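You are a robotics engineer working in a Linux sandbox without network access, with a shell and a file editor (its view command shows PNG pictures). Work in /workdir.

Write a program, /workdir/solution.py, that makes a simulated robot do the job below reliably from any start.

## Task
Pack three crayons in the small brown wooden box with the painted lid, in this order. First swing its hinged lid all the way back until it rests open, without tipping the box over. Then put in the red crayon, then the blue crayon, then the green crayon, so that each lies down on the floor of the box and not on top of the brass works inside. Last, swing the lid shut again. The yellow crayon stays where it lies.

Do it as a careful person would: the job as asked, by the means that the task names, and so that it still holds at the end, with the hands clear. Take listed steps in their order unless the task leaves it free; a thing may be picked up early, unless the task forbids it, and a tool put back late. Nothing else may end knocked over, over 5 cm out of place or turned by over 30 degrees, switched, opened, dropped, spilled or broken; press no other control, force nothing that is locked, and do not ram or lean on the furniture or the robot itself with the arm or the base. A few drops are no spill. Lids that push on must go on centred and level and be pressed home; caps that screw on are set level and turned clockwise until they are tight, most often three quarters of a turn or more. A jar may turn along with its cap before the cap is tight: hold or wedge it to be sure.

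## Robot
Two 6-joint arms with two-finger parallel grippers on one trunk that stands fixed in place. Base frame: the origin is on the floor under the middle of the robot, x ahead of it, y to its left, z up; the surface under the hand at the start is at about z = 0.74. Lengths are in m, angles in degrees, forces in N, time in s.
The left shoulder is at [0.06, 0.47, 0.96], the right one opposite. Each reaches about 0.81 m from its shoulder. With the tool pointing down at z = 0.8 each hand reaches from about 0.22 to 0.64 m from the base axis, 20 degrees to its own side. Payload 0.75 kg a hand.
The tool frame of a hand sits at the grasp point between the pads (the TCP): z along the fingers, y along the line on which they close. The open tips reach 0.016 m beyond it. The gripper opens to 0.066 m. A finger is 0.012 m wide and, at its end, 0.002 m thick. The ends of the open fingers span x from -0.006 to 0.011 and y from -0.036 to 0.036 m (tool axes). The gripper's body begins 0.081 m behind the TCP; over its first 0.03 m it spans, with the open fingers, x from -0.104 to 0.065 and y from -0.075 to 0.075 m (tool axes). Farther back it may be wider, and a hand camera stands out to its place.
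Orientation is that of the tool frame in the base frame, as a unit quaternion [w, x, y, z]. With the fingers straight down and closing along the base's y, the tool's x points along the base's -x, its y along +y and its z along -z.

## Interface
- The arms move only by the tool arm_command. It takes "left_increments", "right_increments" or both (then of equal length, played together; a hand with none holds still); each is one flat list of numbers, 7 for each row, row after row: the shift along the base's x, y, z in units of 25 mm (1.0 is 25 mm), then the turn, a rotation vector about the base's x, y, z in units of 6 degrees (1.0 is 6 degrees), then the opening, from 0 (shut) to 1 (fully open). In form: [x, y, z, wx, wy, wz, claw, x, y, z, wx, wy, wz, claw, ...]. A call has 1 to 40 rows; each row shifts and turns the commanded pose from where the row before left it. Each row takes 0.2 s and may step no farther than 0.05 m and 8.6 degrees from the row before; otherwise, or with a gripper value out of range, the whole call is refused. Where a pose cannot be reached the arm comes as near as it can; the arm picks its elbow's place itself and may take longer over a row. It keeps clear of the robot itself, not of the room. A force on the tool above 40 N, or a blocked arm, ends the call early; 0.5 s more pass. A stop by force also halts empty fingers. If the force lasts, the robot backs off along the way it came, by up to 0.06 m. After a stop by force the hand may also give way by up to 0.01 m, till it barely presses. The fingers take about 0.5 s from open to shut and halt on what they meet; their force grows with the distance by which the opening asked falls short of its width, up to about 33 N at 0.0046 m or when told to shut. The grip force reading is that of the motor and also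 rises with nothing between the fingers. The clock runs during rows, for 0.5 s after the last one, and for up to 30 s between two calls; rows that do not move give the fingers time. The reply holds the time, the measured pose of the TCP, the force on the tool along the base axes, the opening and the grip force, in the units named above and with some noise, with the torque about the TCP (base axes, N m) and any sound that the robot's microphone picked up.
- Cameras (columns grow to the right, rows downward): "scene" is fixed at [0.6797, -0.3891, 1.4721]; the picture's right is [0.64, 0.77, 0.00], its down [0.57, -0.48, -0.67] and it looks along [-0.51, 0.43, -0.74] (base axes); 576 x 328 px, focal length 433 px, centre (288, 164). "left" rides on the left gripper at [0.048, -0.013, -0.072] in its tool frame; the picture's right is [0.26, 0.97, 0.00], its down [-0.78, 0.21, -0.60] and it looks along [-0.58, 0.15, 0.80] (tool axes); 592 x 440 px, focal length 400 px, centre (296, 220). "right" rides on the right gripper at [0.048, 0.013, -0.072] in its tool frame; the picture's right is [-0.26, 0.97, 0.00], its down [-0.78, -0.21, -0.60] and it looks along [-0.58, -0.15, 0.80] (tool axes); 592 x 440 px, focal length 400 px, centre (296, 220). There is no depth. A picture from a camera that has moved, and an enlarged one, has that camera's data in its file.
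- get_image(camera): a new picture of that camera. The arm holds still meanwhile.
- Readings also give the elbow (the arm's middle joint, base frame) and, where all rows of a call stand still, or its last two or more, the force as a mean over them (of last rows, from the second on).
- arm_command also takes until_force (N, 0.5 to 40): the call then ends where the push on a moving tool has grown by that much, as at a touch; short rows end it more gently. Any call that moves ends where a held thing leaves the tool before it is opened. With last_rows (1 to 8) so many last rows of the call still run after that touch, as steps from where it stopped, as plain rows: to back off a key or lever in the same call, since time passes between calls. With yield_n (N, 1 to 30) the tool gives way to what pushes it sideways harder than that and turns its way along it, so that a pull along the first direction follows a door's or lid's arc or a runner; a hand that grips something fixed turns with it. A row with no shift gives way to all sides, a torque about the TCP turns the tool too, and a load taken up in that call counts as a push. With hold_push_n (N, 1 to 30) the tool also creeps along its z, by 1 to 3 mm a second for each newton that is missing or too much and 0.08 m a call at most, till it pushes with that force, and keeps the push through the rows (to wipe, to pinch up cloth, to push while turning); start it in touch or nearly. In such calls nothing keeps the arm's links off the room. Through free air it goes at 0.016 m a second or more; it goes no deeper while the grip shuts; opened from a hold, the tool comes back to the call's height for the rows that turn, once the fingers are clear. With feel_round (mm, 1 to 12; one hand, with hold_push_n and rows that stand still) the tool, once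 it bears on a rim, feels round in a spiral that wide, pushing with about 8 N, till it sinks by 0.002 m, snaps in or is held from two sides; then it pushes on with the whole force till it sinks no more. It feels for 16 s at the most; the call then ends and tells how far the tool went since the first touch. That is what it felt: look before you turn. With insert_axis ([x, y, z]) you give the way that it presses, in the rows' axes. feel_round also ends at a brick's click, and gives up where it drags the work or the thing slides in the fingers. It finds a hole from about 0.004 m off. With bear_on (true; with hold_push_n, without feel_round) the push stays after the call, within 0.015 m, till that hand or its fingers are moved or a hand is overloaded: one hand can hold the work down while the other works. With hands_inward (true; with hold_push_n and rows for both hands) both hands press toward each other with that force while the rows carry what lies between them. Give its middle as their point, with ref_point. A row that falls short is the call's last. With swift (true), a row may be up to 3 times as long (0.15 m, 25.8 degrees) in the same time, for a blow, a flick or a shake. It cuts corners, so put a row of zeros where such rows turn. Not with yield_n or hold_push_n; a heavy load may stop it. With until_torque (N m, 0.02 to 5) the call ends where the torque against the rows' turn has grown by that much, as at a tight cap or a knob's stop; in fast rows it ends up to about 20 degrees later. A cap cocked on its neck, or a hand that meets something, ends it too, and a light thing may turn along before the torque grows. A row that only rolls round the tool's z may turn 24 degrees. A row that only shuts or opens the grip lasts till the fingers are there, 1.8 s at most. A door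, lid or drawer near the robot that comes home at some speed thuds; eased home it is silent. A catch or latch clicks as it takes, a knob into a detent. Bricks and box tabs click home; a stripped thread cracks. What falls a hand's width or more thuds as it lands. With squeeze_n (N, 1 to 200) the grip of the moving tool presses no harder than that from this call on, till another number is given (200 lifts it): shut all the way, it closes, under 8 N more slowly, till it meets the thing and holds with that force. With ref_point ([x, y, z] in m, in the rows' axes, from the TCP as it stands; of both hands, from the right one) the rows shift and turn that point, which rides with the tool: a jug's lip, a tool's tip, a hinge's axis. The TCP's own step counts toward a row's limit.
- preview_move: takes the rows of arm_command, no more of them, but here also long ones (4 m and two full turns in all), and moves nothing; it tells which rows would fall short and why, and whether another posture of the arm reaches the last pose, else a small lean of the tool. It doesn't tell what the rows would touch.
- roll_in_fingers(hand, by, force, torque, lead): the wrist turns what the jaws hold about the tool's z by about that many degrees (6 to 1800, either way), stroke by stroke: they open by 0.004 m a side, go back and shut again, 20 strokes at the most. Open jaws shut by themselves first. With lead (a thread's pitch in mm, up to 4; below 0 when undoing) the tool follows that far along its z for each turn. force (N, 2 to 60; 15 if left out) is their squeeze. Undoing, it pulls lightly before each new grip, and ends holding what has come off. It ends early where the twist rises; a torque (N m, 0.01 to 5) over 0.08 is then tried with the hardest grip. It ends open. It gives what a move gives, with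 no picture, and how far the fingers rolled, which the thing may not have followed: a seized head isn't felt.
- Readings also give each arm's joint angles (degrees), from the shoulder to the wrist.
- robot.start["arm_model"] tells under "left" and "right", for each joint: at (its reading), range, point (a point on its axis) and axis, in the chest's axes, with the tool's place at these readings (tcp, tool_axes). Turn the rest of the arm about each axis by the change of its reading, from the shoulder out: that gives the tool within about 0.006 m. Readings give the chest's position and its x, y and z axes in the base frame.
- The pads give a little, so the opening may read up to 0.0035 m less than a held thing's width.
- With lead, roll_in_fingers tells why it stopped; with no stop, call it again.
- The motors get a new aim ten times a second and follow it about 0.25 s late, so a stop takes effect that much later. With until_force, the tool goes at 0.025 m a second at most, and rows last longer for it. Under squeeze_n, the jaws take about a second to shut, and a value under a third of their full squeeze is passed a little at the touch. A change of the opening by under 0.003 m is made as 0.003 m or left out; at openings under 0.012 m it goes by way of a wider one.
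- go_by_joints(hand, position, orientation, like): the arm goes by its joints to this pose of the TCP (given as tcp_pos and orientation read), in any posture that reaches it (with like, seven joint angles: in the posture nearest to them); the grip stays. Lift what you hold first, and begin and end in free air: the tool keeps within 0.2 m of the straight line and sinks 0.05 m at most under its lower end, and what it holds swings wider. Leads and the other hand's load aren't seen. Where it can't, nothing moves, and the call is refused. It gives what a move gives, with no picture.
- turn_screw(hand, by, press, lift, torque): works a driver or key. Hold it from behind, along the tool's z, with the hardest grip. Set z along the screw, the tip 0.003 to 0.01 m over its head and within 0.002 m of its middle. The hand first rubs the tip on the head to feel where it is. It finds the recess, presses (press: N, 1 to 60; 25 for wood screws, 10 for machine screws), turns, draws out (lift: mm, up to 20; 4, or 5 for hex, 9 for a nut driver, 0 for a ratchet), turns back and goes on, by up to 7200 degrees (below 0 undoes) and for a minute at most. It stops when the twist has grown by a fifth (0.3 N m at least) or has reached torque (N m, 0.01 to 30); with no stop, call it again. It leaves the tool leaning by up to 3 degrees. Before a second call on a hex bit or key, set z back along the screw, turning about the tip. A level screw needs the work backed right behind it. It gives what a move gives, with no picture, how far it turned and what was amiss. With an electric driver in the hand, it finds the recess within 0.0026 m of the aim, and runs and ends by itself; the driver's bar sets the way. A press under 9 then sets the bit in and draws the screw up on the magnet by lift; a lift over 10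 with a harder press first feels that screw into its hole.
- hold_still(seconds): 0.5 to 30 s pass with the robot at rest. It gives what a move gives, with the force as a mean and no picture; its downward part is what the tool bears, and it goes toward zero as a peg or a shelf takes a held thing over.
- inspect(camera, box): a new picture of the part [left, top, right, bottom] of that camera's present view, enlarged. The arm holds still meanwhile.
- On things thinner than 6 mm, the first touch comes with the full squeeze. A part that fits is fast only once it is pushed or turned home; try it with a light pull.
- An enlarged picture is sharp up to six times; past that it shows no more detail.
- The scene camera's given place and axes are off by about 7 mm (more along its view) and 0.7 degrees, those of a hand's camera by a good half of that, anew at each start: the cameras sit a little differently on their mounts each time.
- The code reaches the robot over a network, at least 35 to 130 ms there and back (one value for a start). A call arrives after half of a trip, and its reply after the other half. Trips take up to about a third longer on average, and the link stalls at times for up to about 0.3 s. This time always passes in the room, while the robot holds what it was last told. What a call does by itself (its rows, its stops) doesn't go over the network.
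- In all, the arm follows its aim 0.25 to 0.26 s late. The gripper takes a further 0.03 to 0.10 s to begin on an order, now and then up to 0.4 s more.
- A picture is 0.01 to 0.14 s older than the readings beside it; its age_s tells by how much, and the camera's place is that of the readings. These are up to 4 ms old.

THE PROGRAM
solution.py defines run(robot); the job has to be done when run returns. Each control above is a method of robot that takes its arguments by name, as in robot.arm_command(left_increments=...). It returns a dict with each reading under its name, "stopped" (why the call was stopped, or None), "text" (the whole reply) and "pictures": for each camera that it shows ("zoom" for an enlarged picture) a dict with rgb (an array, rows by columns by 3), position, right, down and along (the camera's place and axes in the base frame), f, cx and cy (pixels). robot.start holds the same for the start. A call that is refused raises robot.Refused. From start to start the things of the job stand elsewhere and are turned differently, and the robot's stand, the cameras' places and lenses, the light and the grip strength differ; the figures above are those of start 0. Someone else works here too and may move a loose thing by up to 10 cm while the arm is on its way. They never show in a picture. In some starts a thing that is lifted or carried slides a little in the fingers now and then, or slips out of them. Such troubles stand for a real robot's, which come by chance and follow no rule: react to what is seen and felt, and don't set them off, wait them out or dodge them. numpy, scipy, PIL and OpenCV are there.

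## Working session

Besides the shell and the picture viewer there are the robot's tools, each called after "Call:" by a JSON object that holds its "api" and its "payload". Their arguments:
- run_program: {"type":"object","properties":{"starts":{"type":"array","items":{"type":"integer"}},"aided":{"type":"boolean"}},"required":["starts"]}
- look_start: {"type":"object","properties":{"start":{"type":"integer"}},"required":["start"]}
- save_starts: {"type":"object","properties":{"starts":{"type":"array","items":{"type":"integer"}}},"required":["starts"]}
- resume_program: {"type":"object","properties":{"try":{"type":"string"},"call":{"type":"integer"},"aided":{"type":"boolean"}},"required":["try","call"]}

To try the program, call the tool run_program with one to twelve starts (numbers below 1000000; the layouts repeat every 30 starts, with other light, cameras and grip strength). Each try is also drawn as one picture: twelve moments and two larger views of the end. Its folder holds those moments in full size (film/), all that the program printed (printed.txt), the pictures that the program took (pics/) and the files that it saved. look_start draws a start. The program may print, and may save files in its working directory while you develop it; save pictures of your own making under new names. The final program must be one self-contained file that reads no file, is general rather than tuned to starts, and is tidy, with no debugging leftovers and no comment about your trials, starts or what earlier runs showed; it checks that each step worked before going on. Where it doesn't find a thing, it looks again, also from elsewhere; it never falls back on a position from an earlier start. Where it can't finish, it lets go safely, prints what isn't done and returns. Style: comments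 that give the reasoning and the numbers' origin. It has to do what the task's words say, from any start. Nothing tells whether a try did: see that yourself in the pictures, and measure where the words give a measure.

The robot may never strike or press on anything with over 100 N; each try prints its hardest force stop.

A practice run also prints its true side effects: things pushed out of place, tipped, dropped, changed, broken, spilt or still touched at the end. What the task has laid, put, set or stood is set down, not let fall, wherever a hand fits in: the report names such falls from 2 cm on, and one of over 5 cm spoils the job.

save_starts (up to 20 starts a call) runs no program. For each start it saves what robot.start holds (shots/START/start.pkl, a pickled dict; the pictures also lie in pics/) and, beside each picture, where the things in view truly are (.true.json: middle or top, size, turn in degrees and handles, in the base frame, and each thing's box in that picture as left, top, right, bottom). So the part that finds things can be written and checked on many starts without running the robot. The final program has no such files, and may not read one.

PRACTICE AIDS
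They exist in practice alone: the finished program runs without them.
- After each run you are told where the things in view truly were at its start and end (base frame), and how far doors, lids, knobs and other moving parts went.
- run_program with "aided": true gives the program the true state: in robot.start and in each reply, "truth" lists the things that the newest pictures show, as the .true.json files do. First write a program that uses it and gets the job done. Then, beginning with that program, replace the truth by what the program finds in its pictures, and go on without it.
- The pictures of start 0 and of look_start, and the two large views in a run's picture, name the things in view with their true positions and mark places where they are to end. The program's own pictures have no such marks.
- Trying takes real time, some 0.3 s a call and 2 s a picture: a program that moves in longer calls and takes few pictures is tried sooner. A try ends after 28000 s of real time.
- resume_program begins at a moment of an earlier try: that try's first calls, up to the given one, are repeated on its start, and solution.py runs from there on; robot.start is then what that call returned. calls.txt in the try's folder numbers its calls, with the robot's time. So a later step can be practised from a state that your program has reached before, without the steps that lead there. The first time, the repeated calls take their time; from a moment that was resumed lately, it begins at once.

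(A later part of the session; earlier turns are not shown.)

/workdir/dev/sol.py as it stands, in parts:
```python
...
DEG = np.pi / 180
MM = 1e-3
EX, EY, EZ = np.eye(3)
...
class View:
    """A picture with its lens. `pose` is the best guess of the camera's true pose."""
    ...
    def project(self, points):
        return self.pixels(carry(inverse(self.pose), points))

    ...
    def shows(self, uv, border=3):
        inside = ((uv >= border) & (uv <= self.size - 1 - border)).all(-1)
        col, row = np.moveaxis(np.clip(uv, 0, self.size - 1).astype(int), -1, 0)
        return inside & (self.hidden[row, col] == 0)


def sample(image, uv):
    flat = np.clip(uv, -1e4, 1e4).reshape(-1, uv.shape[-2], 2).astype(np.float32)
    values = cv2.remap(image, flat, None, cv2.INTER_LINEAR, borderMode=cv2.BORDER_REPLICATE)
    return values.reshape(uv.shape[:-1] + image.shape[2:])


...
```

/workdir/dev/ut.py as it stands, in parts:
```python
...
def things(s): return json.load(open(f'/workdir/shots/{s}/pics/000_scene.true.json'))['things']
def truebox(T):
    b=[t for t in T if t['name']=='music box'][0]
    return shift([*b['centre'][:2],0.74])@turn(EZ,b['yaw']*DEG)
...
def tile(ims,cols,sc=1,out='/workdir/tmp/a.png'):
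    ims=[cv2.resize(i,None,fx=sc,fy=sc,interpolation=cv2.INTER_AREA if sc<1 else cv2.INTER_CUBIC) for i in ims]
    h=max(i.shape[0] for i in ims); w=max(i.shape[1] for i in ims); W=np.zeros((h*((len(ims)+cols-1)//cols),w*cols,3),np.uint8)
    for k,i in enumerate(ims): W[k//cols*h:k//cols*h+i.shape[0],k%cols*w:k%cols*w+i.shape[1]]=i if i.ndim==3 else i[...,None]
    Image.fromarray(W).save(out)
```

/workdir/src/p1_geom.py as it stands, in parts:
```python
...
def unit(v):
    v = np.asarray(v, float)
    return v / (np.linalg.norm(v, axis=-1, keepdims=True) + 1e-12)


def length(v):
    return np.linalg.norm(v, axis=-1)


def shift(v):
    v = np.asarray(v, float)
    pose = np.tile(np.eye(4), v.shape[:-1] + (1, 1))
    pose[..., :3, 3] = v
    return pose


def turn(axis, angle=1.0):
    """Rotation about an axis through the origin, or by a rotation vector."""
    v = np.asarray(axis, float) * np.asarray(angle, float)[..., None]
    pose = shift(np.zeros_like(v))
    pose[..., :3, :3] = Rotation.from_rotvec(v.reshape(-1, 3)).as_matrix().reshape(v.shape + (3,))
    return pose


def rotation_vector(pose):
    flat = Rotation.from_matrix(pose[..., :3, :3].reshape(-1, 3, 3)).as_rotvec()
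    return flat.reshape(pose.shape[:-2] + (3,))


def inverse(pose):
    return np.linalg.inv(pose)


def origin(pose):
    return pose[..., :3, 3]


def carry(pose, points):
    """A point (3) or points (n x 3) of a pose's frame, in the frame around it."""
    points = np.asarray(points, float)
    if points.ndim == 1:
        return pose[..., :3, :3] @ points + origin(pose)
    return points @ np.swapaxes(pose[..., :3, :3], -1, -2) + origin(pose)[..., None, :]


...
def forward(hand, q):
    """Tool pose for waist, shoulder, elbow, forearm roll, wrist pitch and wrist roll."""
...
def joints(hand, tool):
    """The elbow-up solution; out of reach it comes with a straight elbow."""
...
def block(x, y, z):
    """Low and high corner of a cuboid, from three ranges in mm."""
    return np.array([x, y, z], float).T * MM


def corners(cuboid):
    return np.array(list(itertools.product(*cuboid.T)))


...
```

View /workdir/tmp/a.png

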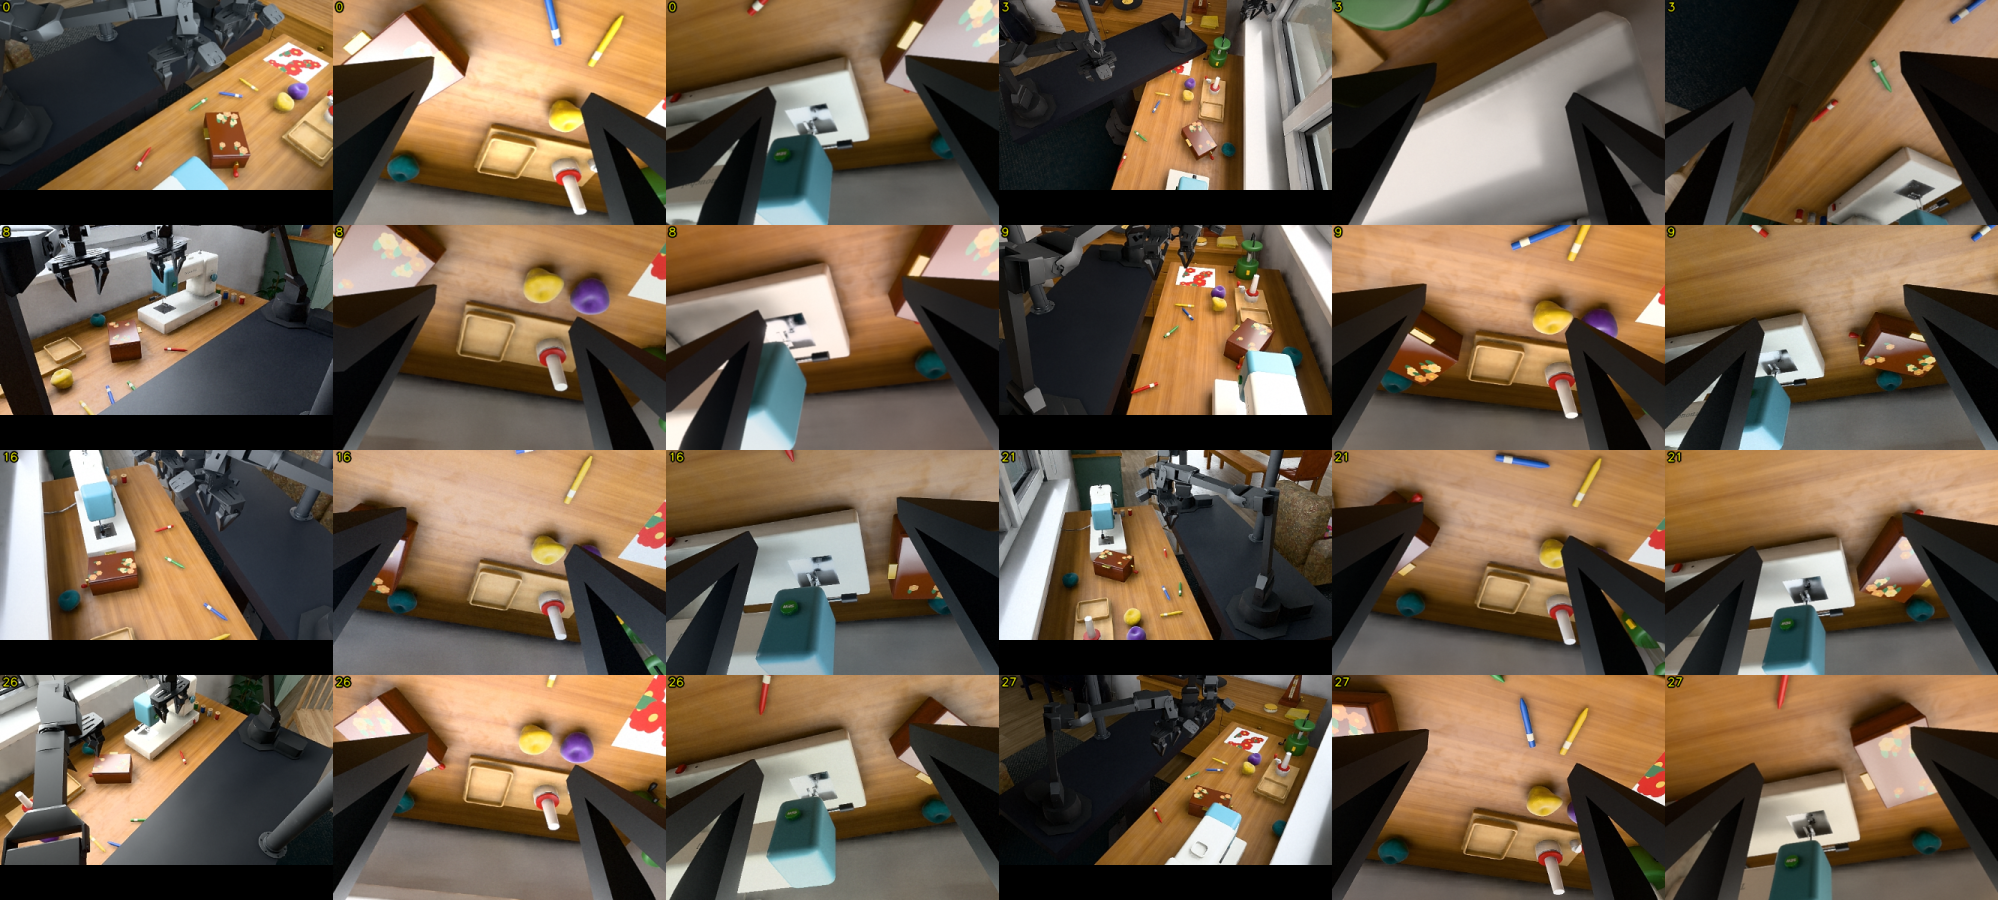

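```bash
cd /workdir/dev && cat > t_m.py <<'E'
from ut import *
R=pickle.load(open('/workdir/tmp/reg0.pkl','rb')); ims=[]
for s,lid,v,T,T2,M,Tb,Tc,C in R[:28]:
    off={4:[-0.79,0.03,0.03,1.88,-0.45,-1.7],11:[0.25,-0.87,1.1,-1.26,-1.46,0.34]}[s]
    v.pose=forward('left',joints('left',T)+np.array(off)*DEG)@M
    for t in things(s):
        if t['name']!='wax crayon': continue
        P=shift(t['centre'])@turn(EZ,(t['yaw']+90)*DEG); x,y=np.meshgrid(np.arange(-60,60,.2),np.arange(15,-15,-.2))
        uv=v.project(carry(P,np.stack([x,y,0*x],-1)*MM)); d=origin(v.pose)-origin(P)
        if v.shows(uv).all() and abs(unit(d)@P[:3,0])<.35 and length(d)<.36:
            im=sample(v.rgb,uv).clip(0,255).astype(np.uint8)
            for k in range(-50,51,5): cv2.line(im,(300+5*k,0),(300+5*k,25 if k%10 else 40),(0,0,0) if k else (255,255,255))
            ims.append(im)
print(len(ims)); tile(ims[:12],3,out='/workdir/tmp/b.png')
def wire(im,v,T,c,col):
    P=v.project(carry(T,corners(c)))
    for i in range(8):
        for b in(1,2,4):
            if not i&b: cv2.line(im,tuple((P[i]*32).clip(-1e5,1e5).astype(int)),tuple((P[i|b]*32).clip(-1e5,1e5).astype(int)),col,1,cv2.LINE_AA,4)
ims=[]
for s,c in ((8,'scene'),(16,'scene'),(21,'scene'),(26,'scene'),(26,'right'),(3,'scene')):
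    st=pickle.load(open(f'/workdir/shots/{s}/start.pkl','rb')); v=View(st['pictures'][c],c); im=cv2.resize(st['pictures'][c]['rgb'],None,fx=2,fy=2)
    m=[t for cc in('scene','right') for t in json.load(open(f'/workdir/shots/{s}/pics/000_{cc}.true.json'))['things'] if t['name']=='sewing machine'][0]
    T=shift([*m['centre'][:2],.74])@turn(EZ,(m['yaw']+90)*DEG)
    wire(im,v,T,block((-90,90),(-195,205),(0,60)),(255,0,0)); wire(im,v,T,block((-42,45),(75,145),(140,255)),(255,255,0)); wire(im,v,T,block((-52,52),(-195,75),(60,255)),(0,255,0)); wire(im,v,T,block((190,300),(-200,700),(130,170)),(255,0,255))
    wire(im,v,np.eye(4),block((-200,160),(-570,570),(850,890)),(0,255,255))
    ims.append(im[-656:,:1152])
tile(ims,2,.85)
E
python t_m.py
```

```text
1Traceback (most recent call last):
  File "/workdir/dev/t_m.py", line 23, in <module>
    m=[t for cc in('scene','right') for t in json.load(open(f'/workdir/shots/{s}/pics/000_{cc}.true.json'))['things'] if t['name']=='sewing machine'][0]
      ~~~~~~~~~~~~~~~~~~~~~~~~~~~~~~~~~~~~~~~~~~~~~~~~~~~~~~~~~~~~~~~~~~~~~~~~~~~~~~~~~~~~~~~~~~~~~~~~~~~~~~~~~~~~~~~~~~~~~~~~~~~~~~~~~~~~~~~~~~~~~~~^^^
IndexError: list index out of range
```

View /workdir/tmp/b.png

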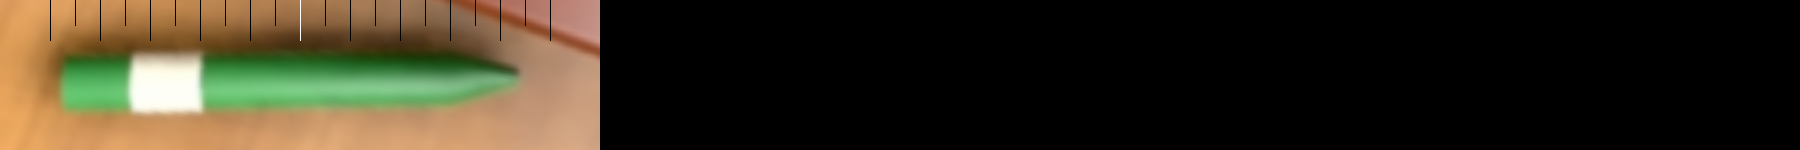

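View /workdir/tmp/a.png

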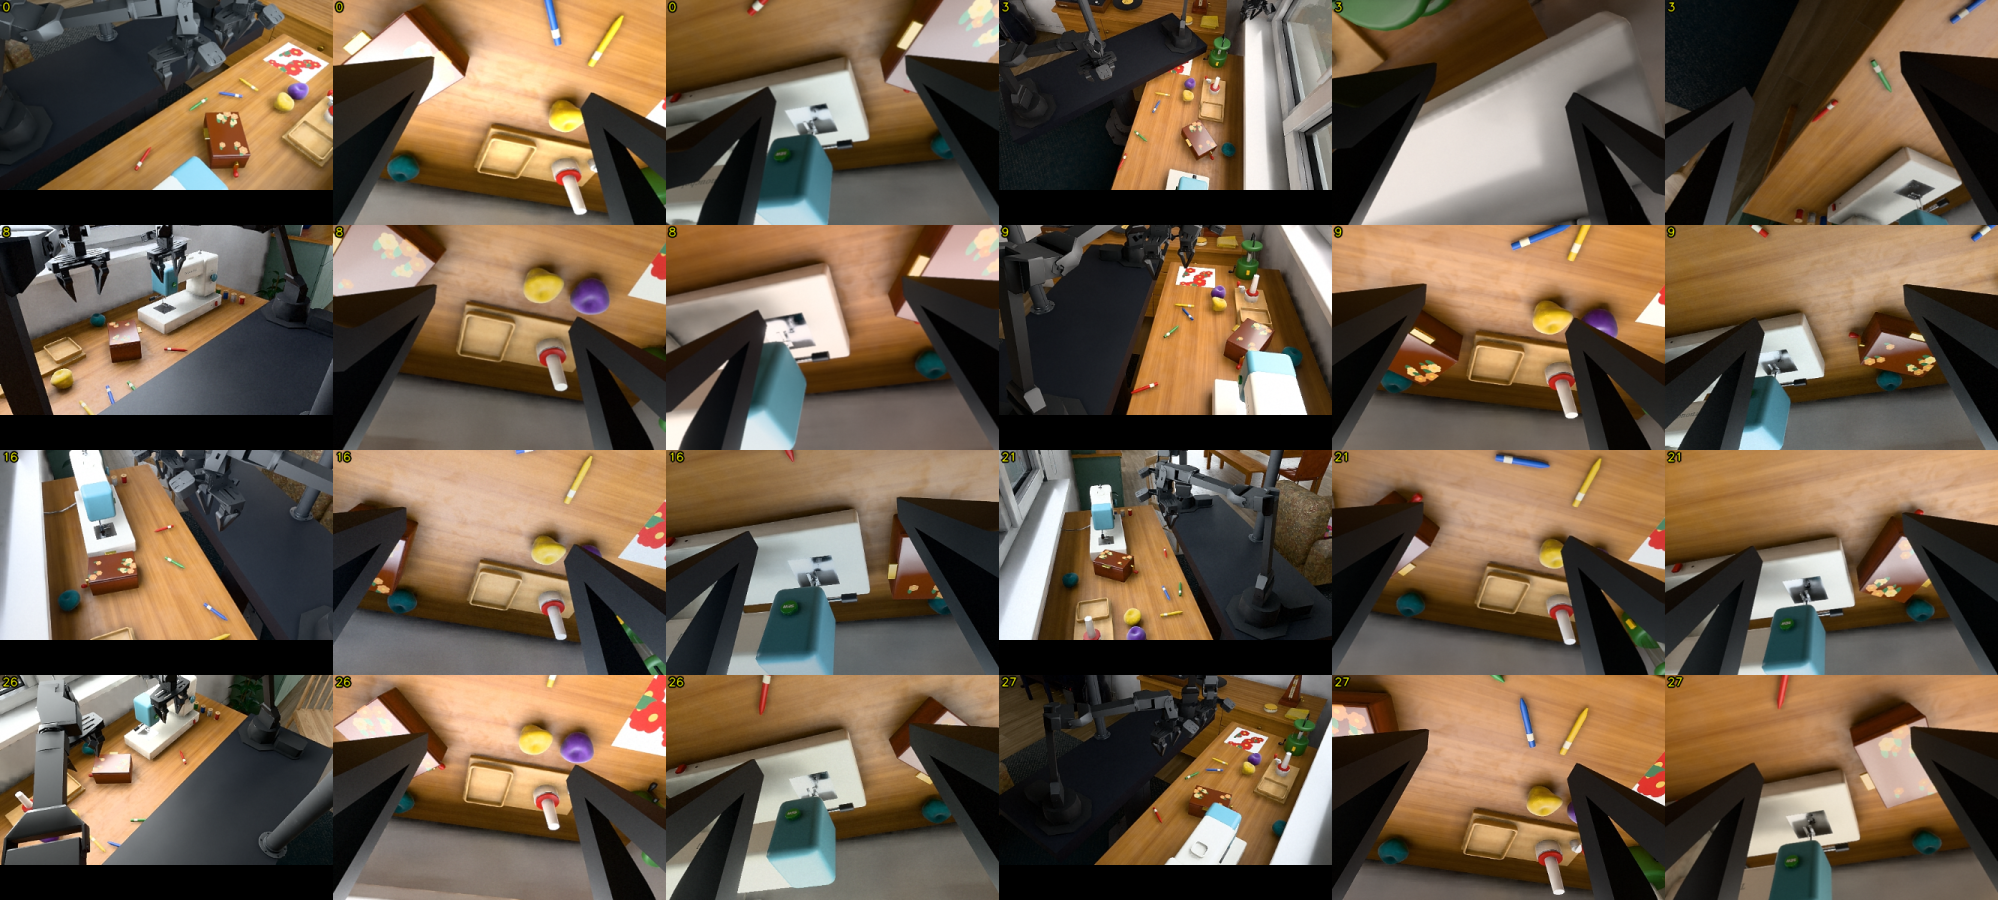

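```bash
cd /workdir/dev && sed -i "s/(3,'scene')/(9,'scene')/" t_m.py && python t_m.py; python - <<'E'
from ut import *
for s in range(30):
    A=[t for cc in('scene','right','left') for t in json.load(open(f'/workdir/shots/{s}/pics/000_{cc}.true.json'))['things']]
    m=[t for t in A if t['name']=='sewing machine']; 
    if not m: print(s,set(t['name'] for t in A)); continue
    m=m[0]; T=shift([*m['centre'][:2],.74])@turn(EZ,(m['yaw']+90)*DEG); B=inverse(T)@truebox(A)
    print(s,m['yaw'],(origin(B)[:2]*1000).round(),round(rotation_vector(B)[2]/DEG),[tuple(int(x) for x in carry(inverse(T),t['centre'])[:2]*1000) for t in things(s) if t['name']=='wax crayon'])
E
```

```text
1
0 -90.0 [-97. 346.] -37 [(-224, 118), (-231, 537), (-274, 406), (-222, 635)]
1 -90.0 [-80. 353.] 171 [(-326, 204), (-259, 503), (-219, 285), (-221, 635)]
2 {'music box lid', 'music box', 'sewing run button', 'presser foot', 'wax crayon', 'wool ball', 'music box crank'}
3 {'music box lid', 'wind-up lantern', 'music box', 'wool winder crank', 'wax crayon', 'winder cone', 'lantern crank'}
4 -90.0 [-155.  448.] 3 [(-203, 197), (-288, 519), (-220, 352), (-221, 635)]
5 -90.0 [-117.  433.] -157 [(-244, 165), (-275, 570), (-290, 484), (-222, 635)]
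6 {'music box lid', 'music box', 'sewing run button', 'presser foot', 'wax crayon', 'wool ball', 'music box crank'}
7 -90.0 [-22. 333.] 177 [(-307, 232), (-222, 431), (-305, 331), (-222, 635)]
8 -90.0 [-46. 379.] -30 [(-198, 248), (-221, 558), (-255, 490), (-221, 635)]
9 {'music box lid', 'music box', 'sewing run button', 'presser foot', 'wax crayon', 'wool winder crank', 'wool winder', 'winder cone', 'wool ball', 'music box crank'}
10 -90.0 [ 25. 292.] -7 [(-198, 294), (-286, 594), (-255, 450), (-221, 635)]
11 -90.0 [-109.  477.] -25 [(-261, 193), (-315, 552), (-303, 360), (-222, 635)]
12 -90.0 [ 44. 392.] 116 [(-281, 238), (-249, 679), (-216, 475), (-221, 635)]
13 {'music box lid', 'music box', 'sewing run button', 'wool winder crank', 'wax crayon', 'winder cone', 'wool ball', 'wool winder'}
14 -90.0 [ 20. 349.] 27 [(-252, 136), (-291, 557), (-236, 293), (-222, 635)]
15 -90.0 [ 31. 313.] -173 [(-195, 290), (-282, 459), (-185, 370), (-223, 635)]
16 -90.0 [ 20. 310.] -7 [(-236, 121), (-261, 552), (-212, 314), (-222, 635)]
17 -90.0 [ 32. 316.] 38 [(-276, 255), (-290, 472), (-257, 363), (-222, 635)]
18 -90.0 [-73. 401.] -116 [(-214, 267), (-201, 578), (-213, 501), (-221, 635)]
19 -90.0 [-52. 411.] -147 [(-307, 284), (-324, 525), (-264, 478), (-222, 635)]
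20 -90.0 [-154.  366.] 52 [(-316, 132), (-314, 494), (-294, 394), (-221, 635)]
21 -90.0 [-21. 312.] 146 [(-294, 213), (-228, 516), (-295, 501), (-222, 635)]
22 -90.0 [-124.  418.] -102 [(-220, 199), (-252, 463), (-212, 282), (-223, 635)]
23 -90.0 [-51. 374.] 38 [(-286, 254), (-182, 519), (-304, 489), (-221, 635)]
24 -90.0 [-55. 362.] -139 [(-250, 75), (-212, 561), (-241, 426), (-222, 635)]
25 -90.0 [-34. 327.] 143 [(-218, 105), (-312, 494), (-237, 421), (-221, 635)]
26 -90.0 [-19. 371.] 42 [(-197, 83), (-286, 588), (-281, 458), (-221, 635)]
27 -90.0 [-113.  304.] 13 [(-281, 150), (-214, 554), (-286, 455), (-221, 635)]
28 {'music box lid', 'music box', 'sewing run button', 'presser foot', 'wax crayon', 'winder cone', 'wool ball', 'music box crank'}
29 -90.0 [-133.  357.] -76 [(-207, 154), (-235, 530), (-279, 273), (-221, 635)]Traceback (most recent call last):
  File "/workdir/dev/t_m.py", line 23, in <module>
    m=[t for cc in('scene','right') for t in json.load(open(f'/workdir/shots/{s}/pics/000_{cc}.true.json'))['things'] if t['name']=='sewing machine'][0]
      ~~~~~~~~~~~~~~~~~~~~~~~~~~~~~~~~~~~~~~~~~~~~~~~~~~~~~~~~~~~~~~~~~~~~~~~~~~~~~~~~~~~~~~~~~~~~~~~~~~~~~~~~~~~~~~~~~~~~~~~~~~~~~~~~~~~~~~~~~~~~~~~^^^
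IndexError: list index out of range
```

View /workdir/tmp/a.png

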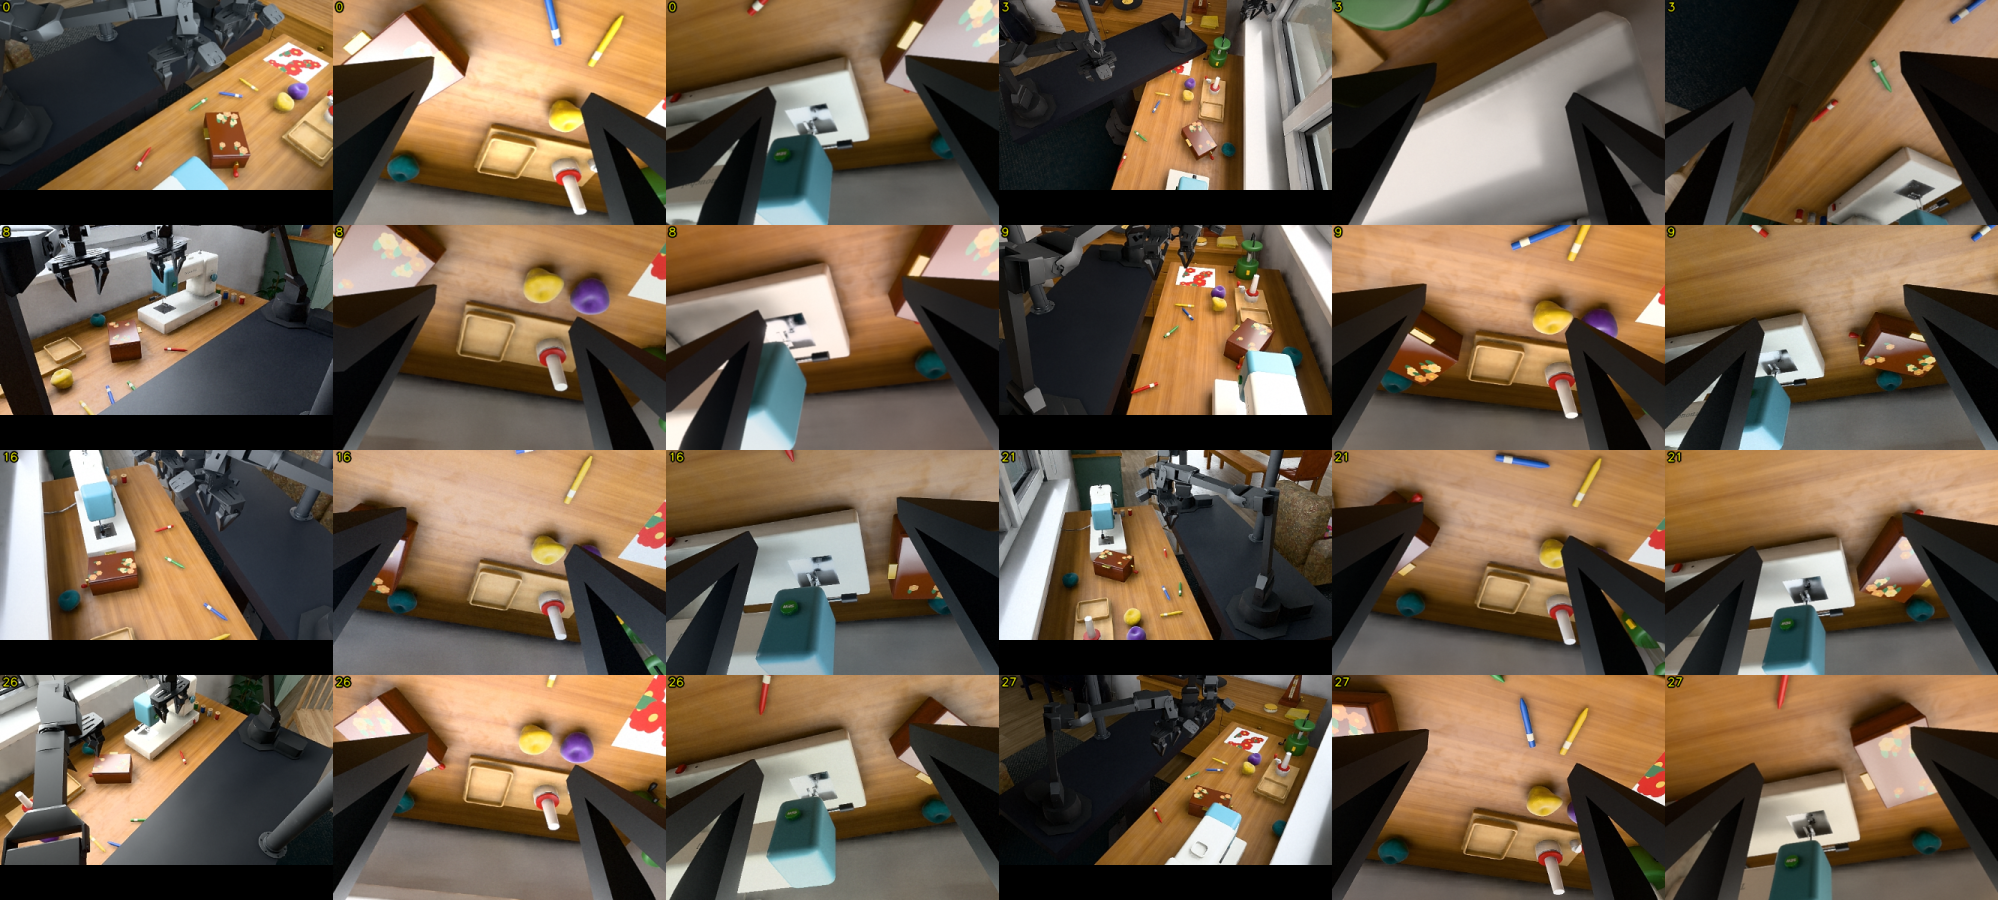

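```bash
cd /workdir/dev && cat >> ut.py <<'E'
def start(s): return pickle.load(open(f'/workdir/shots/{s}/start.pkl','rb'))
def truth(s):
    s%=30; T=things(s); C=[shift(t['centre'])@turn(EZ,(t['yaw']+90)*DEG) for t in T if t['name']=='wax crayon']
    return dict(zip(('red','blue','green','yellow'),C),box=truebox(T),machine=C[3]@turn(EZ,np.pi)@shift([.222,-.635,-.005]))
E
sed -i "/m=\[t for cc/d; s/T=shift(\[\*m\['centre'\].*/T=truth(s)['machine']/" t_m.py && python t_m.py
```

```text
1
```

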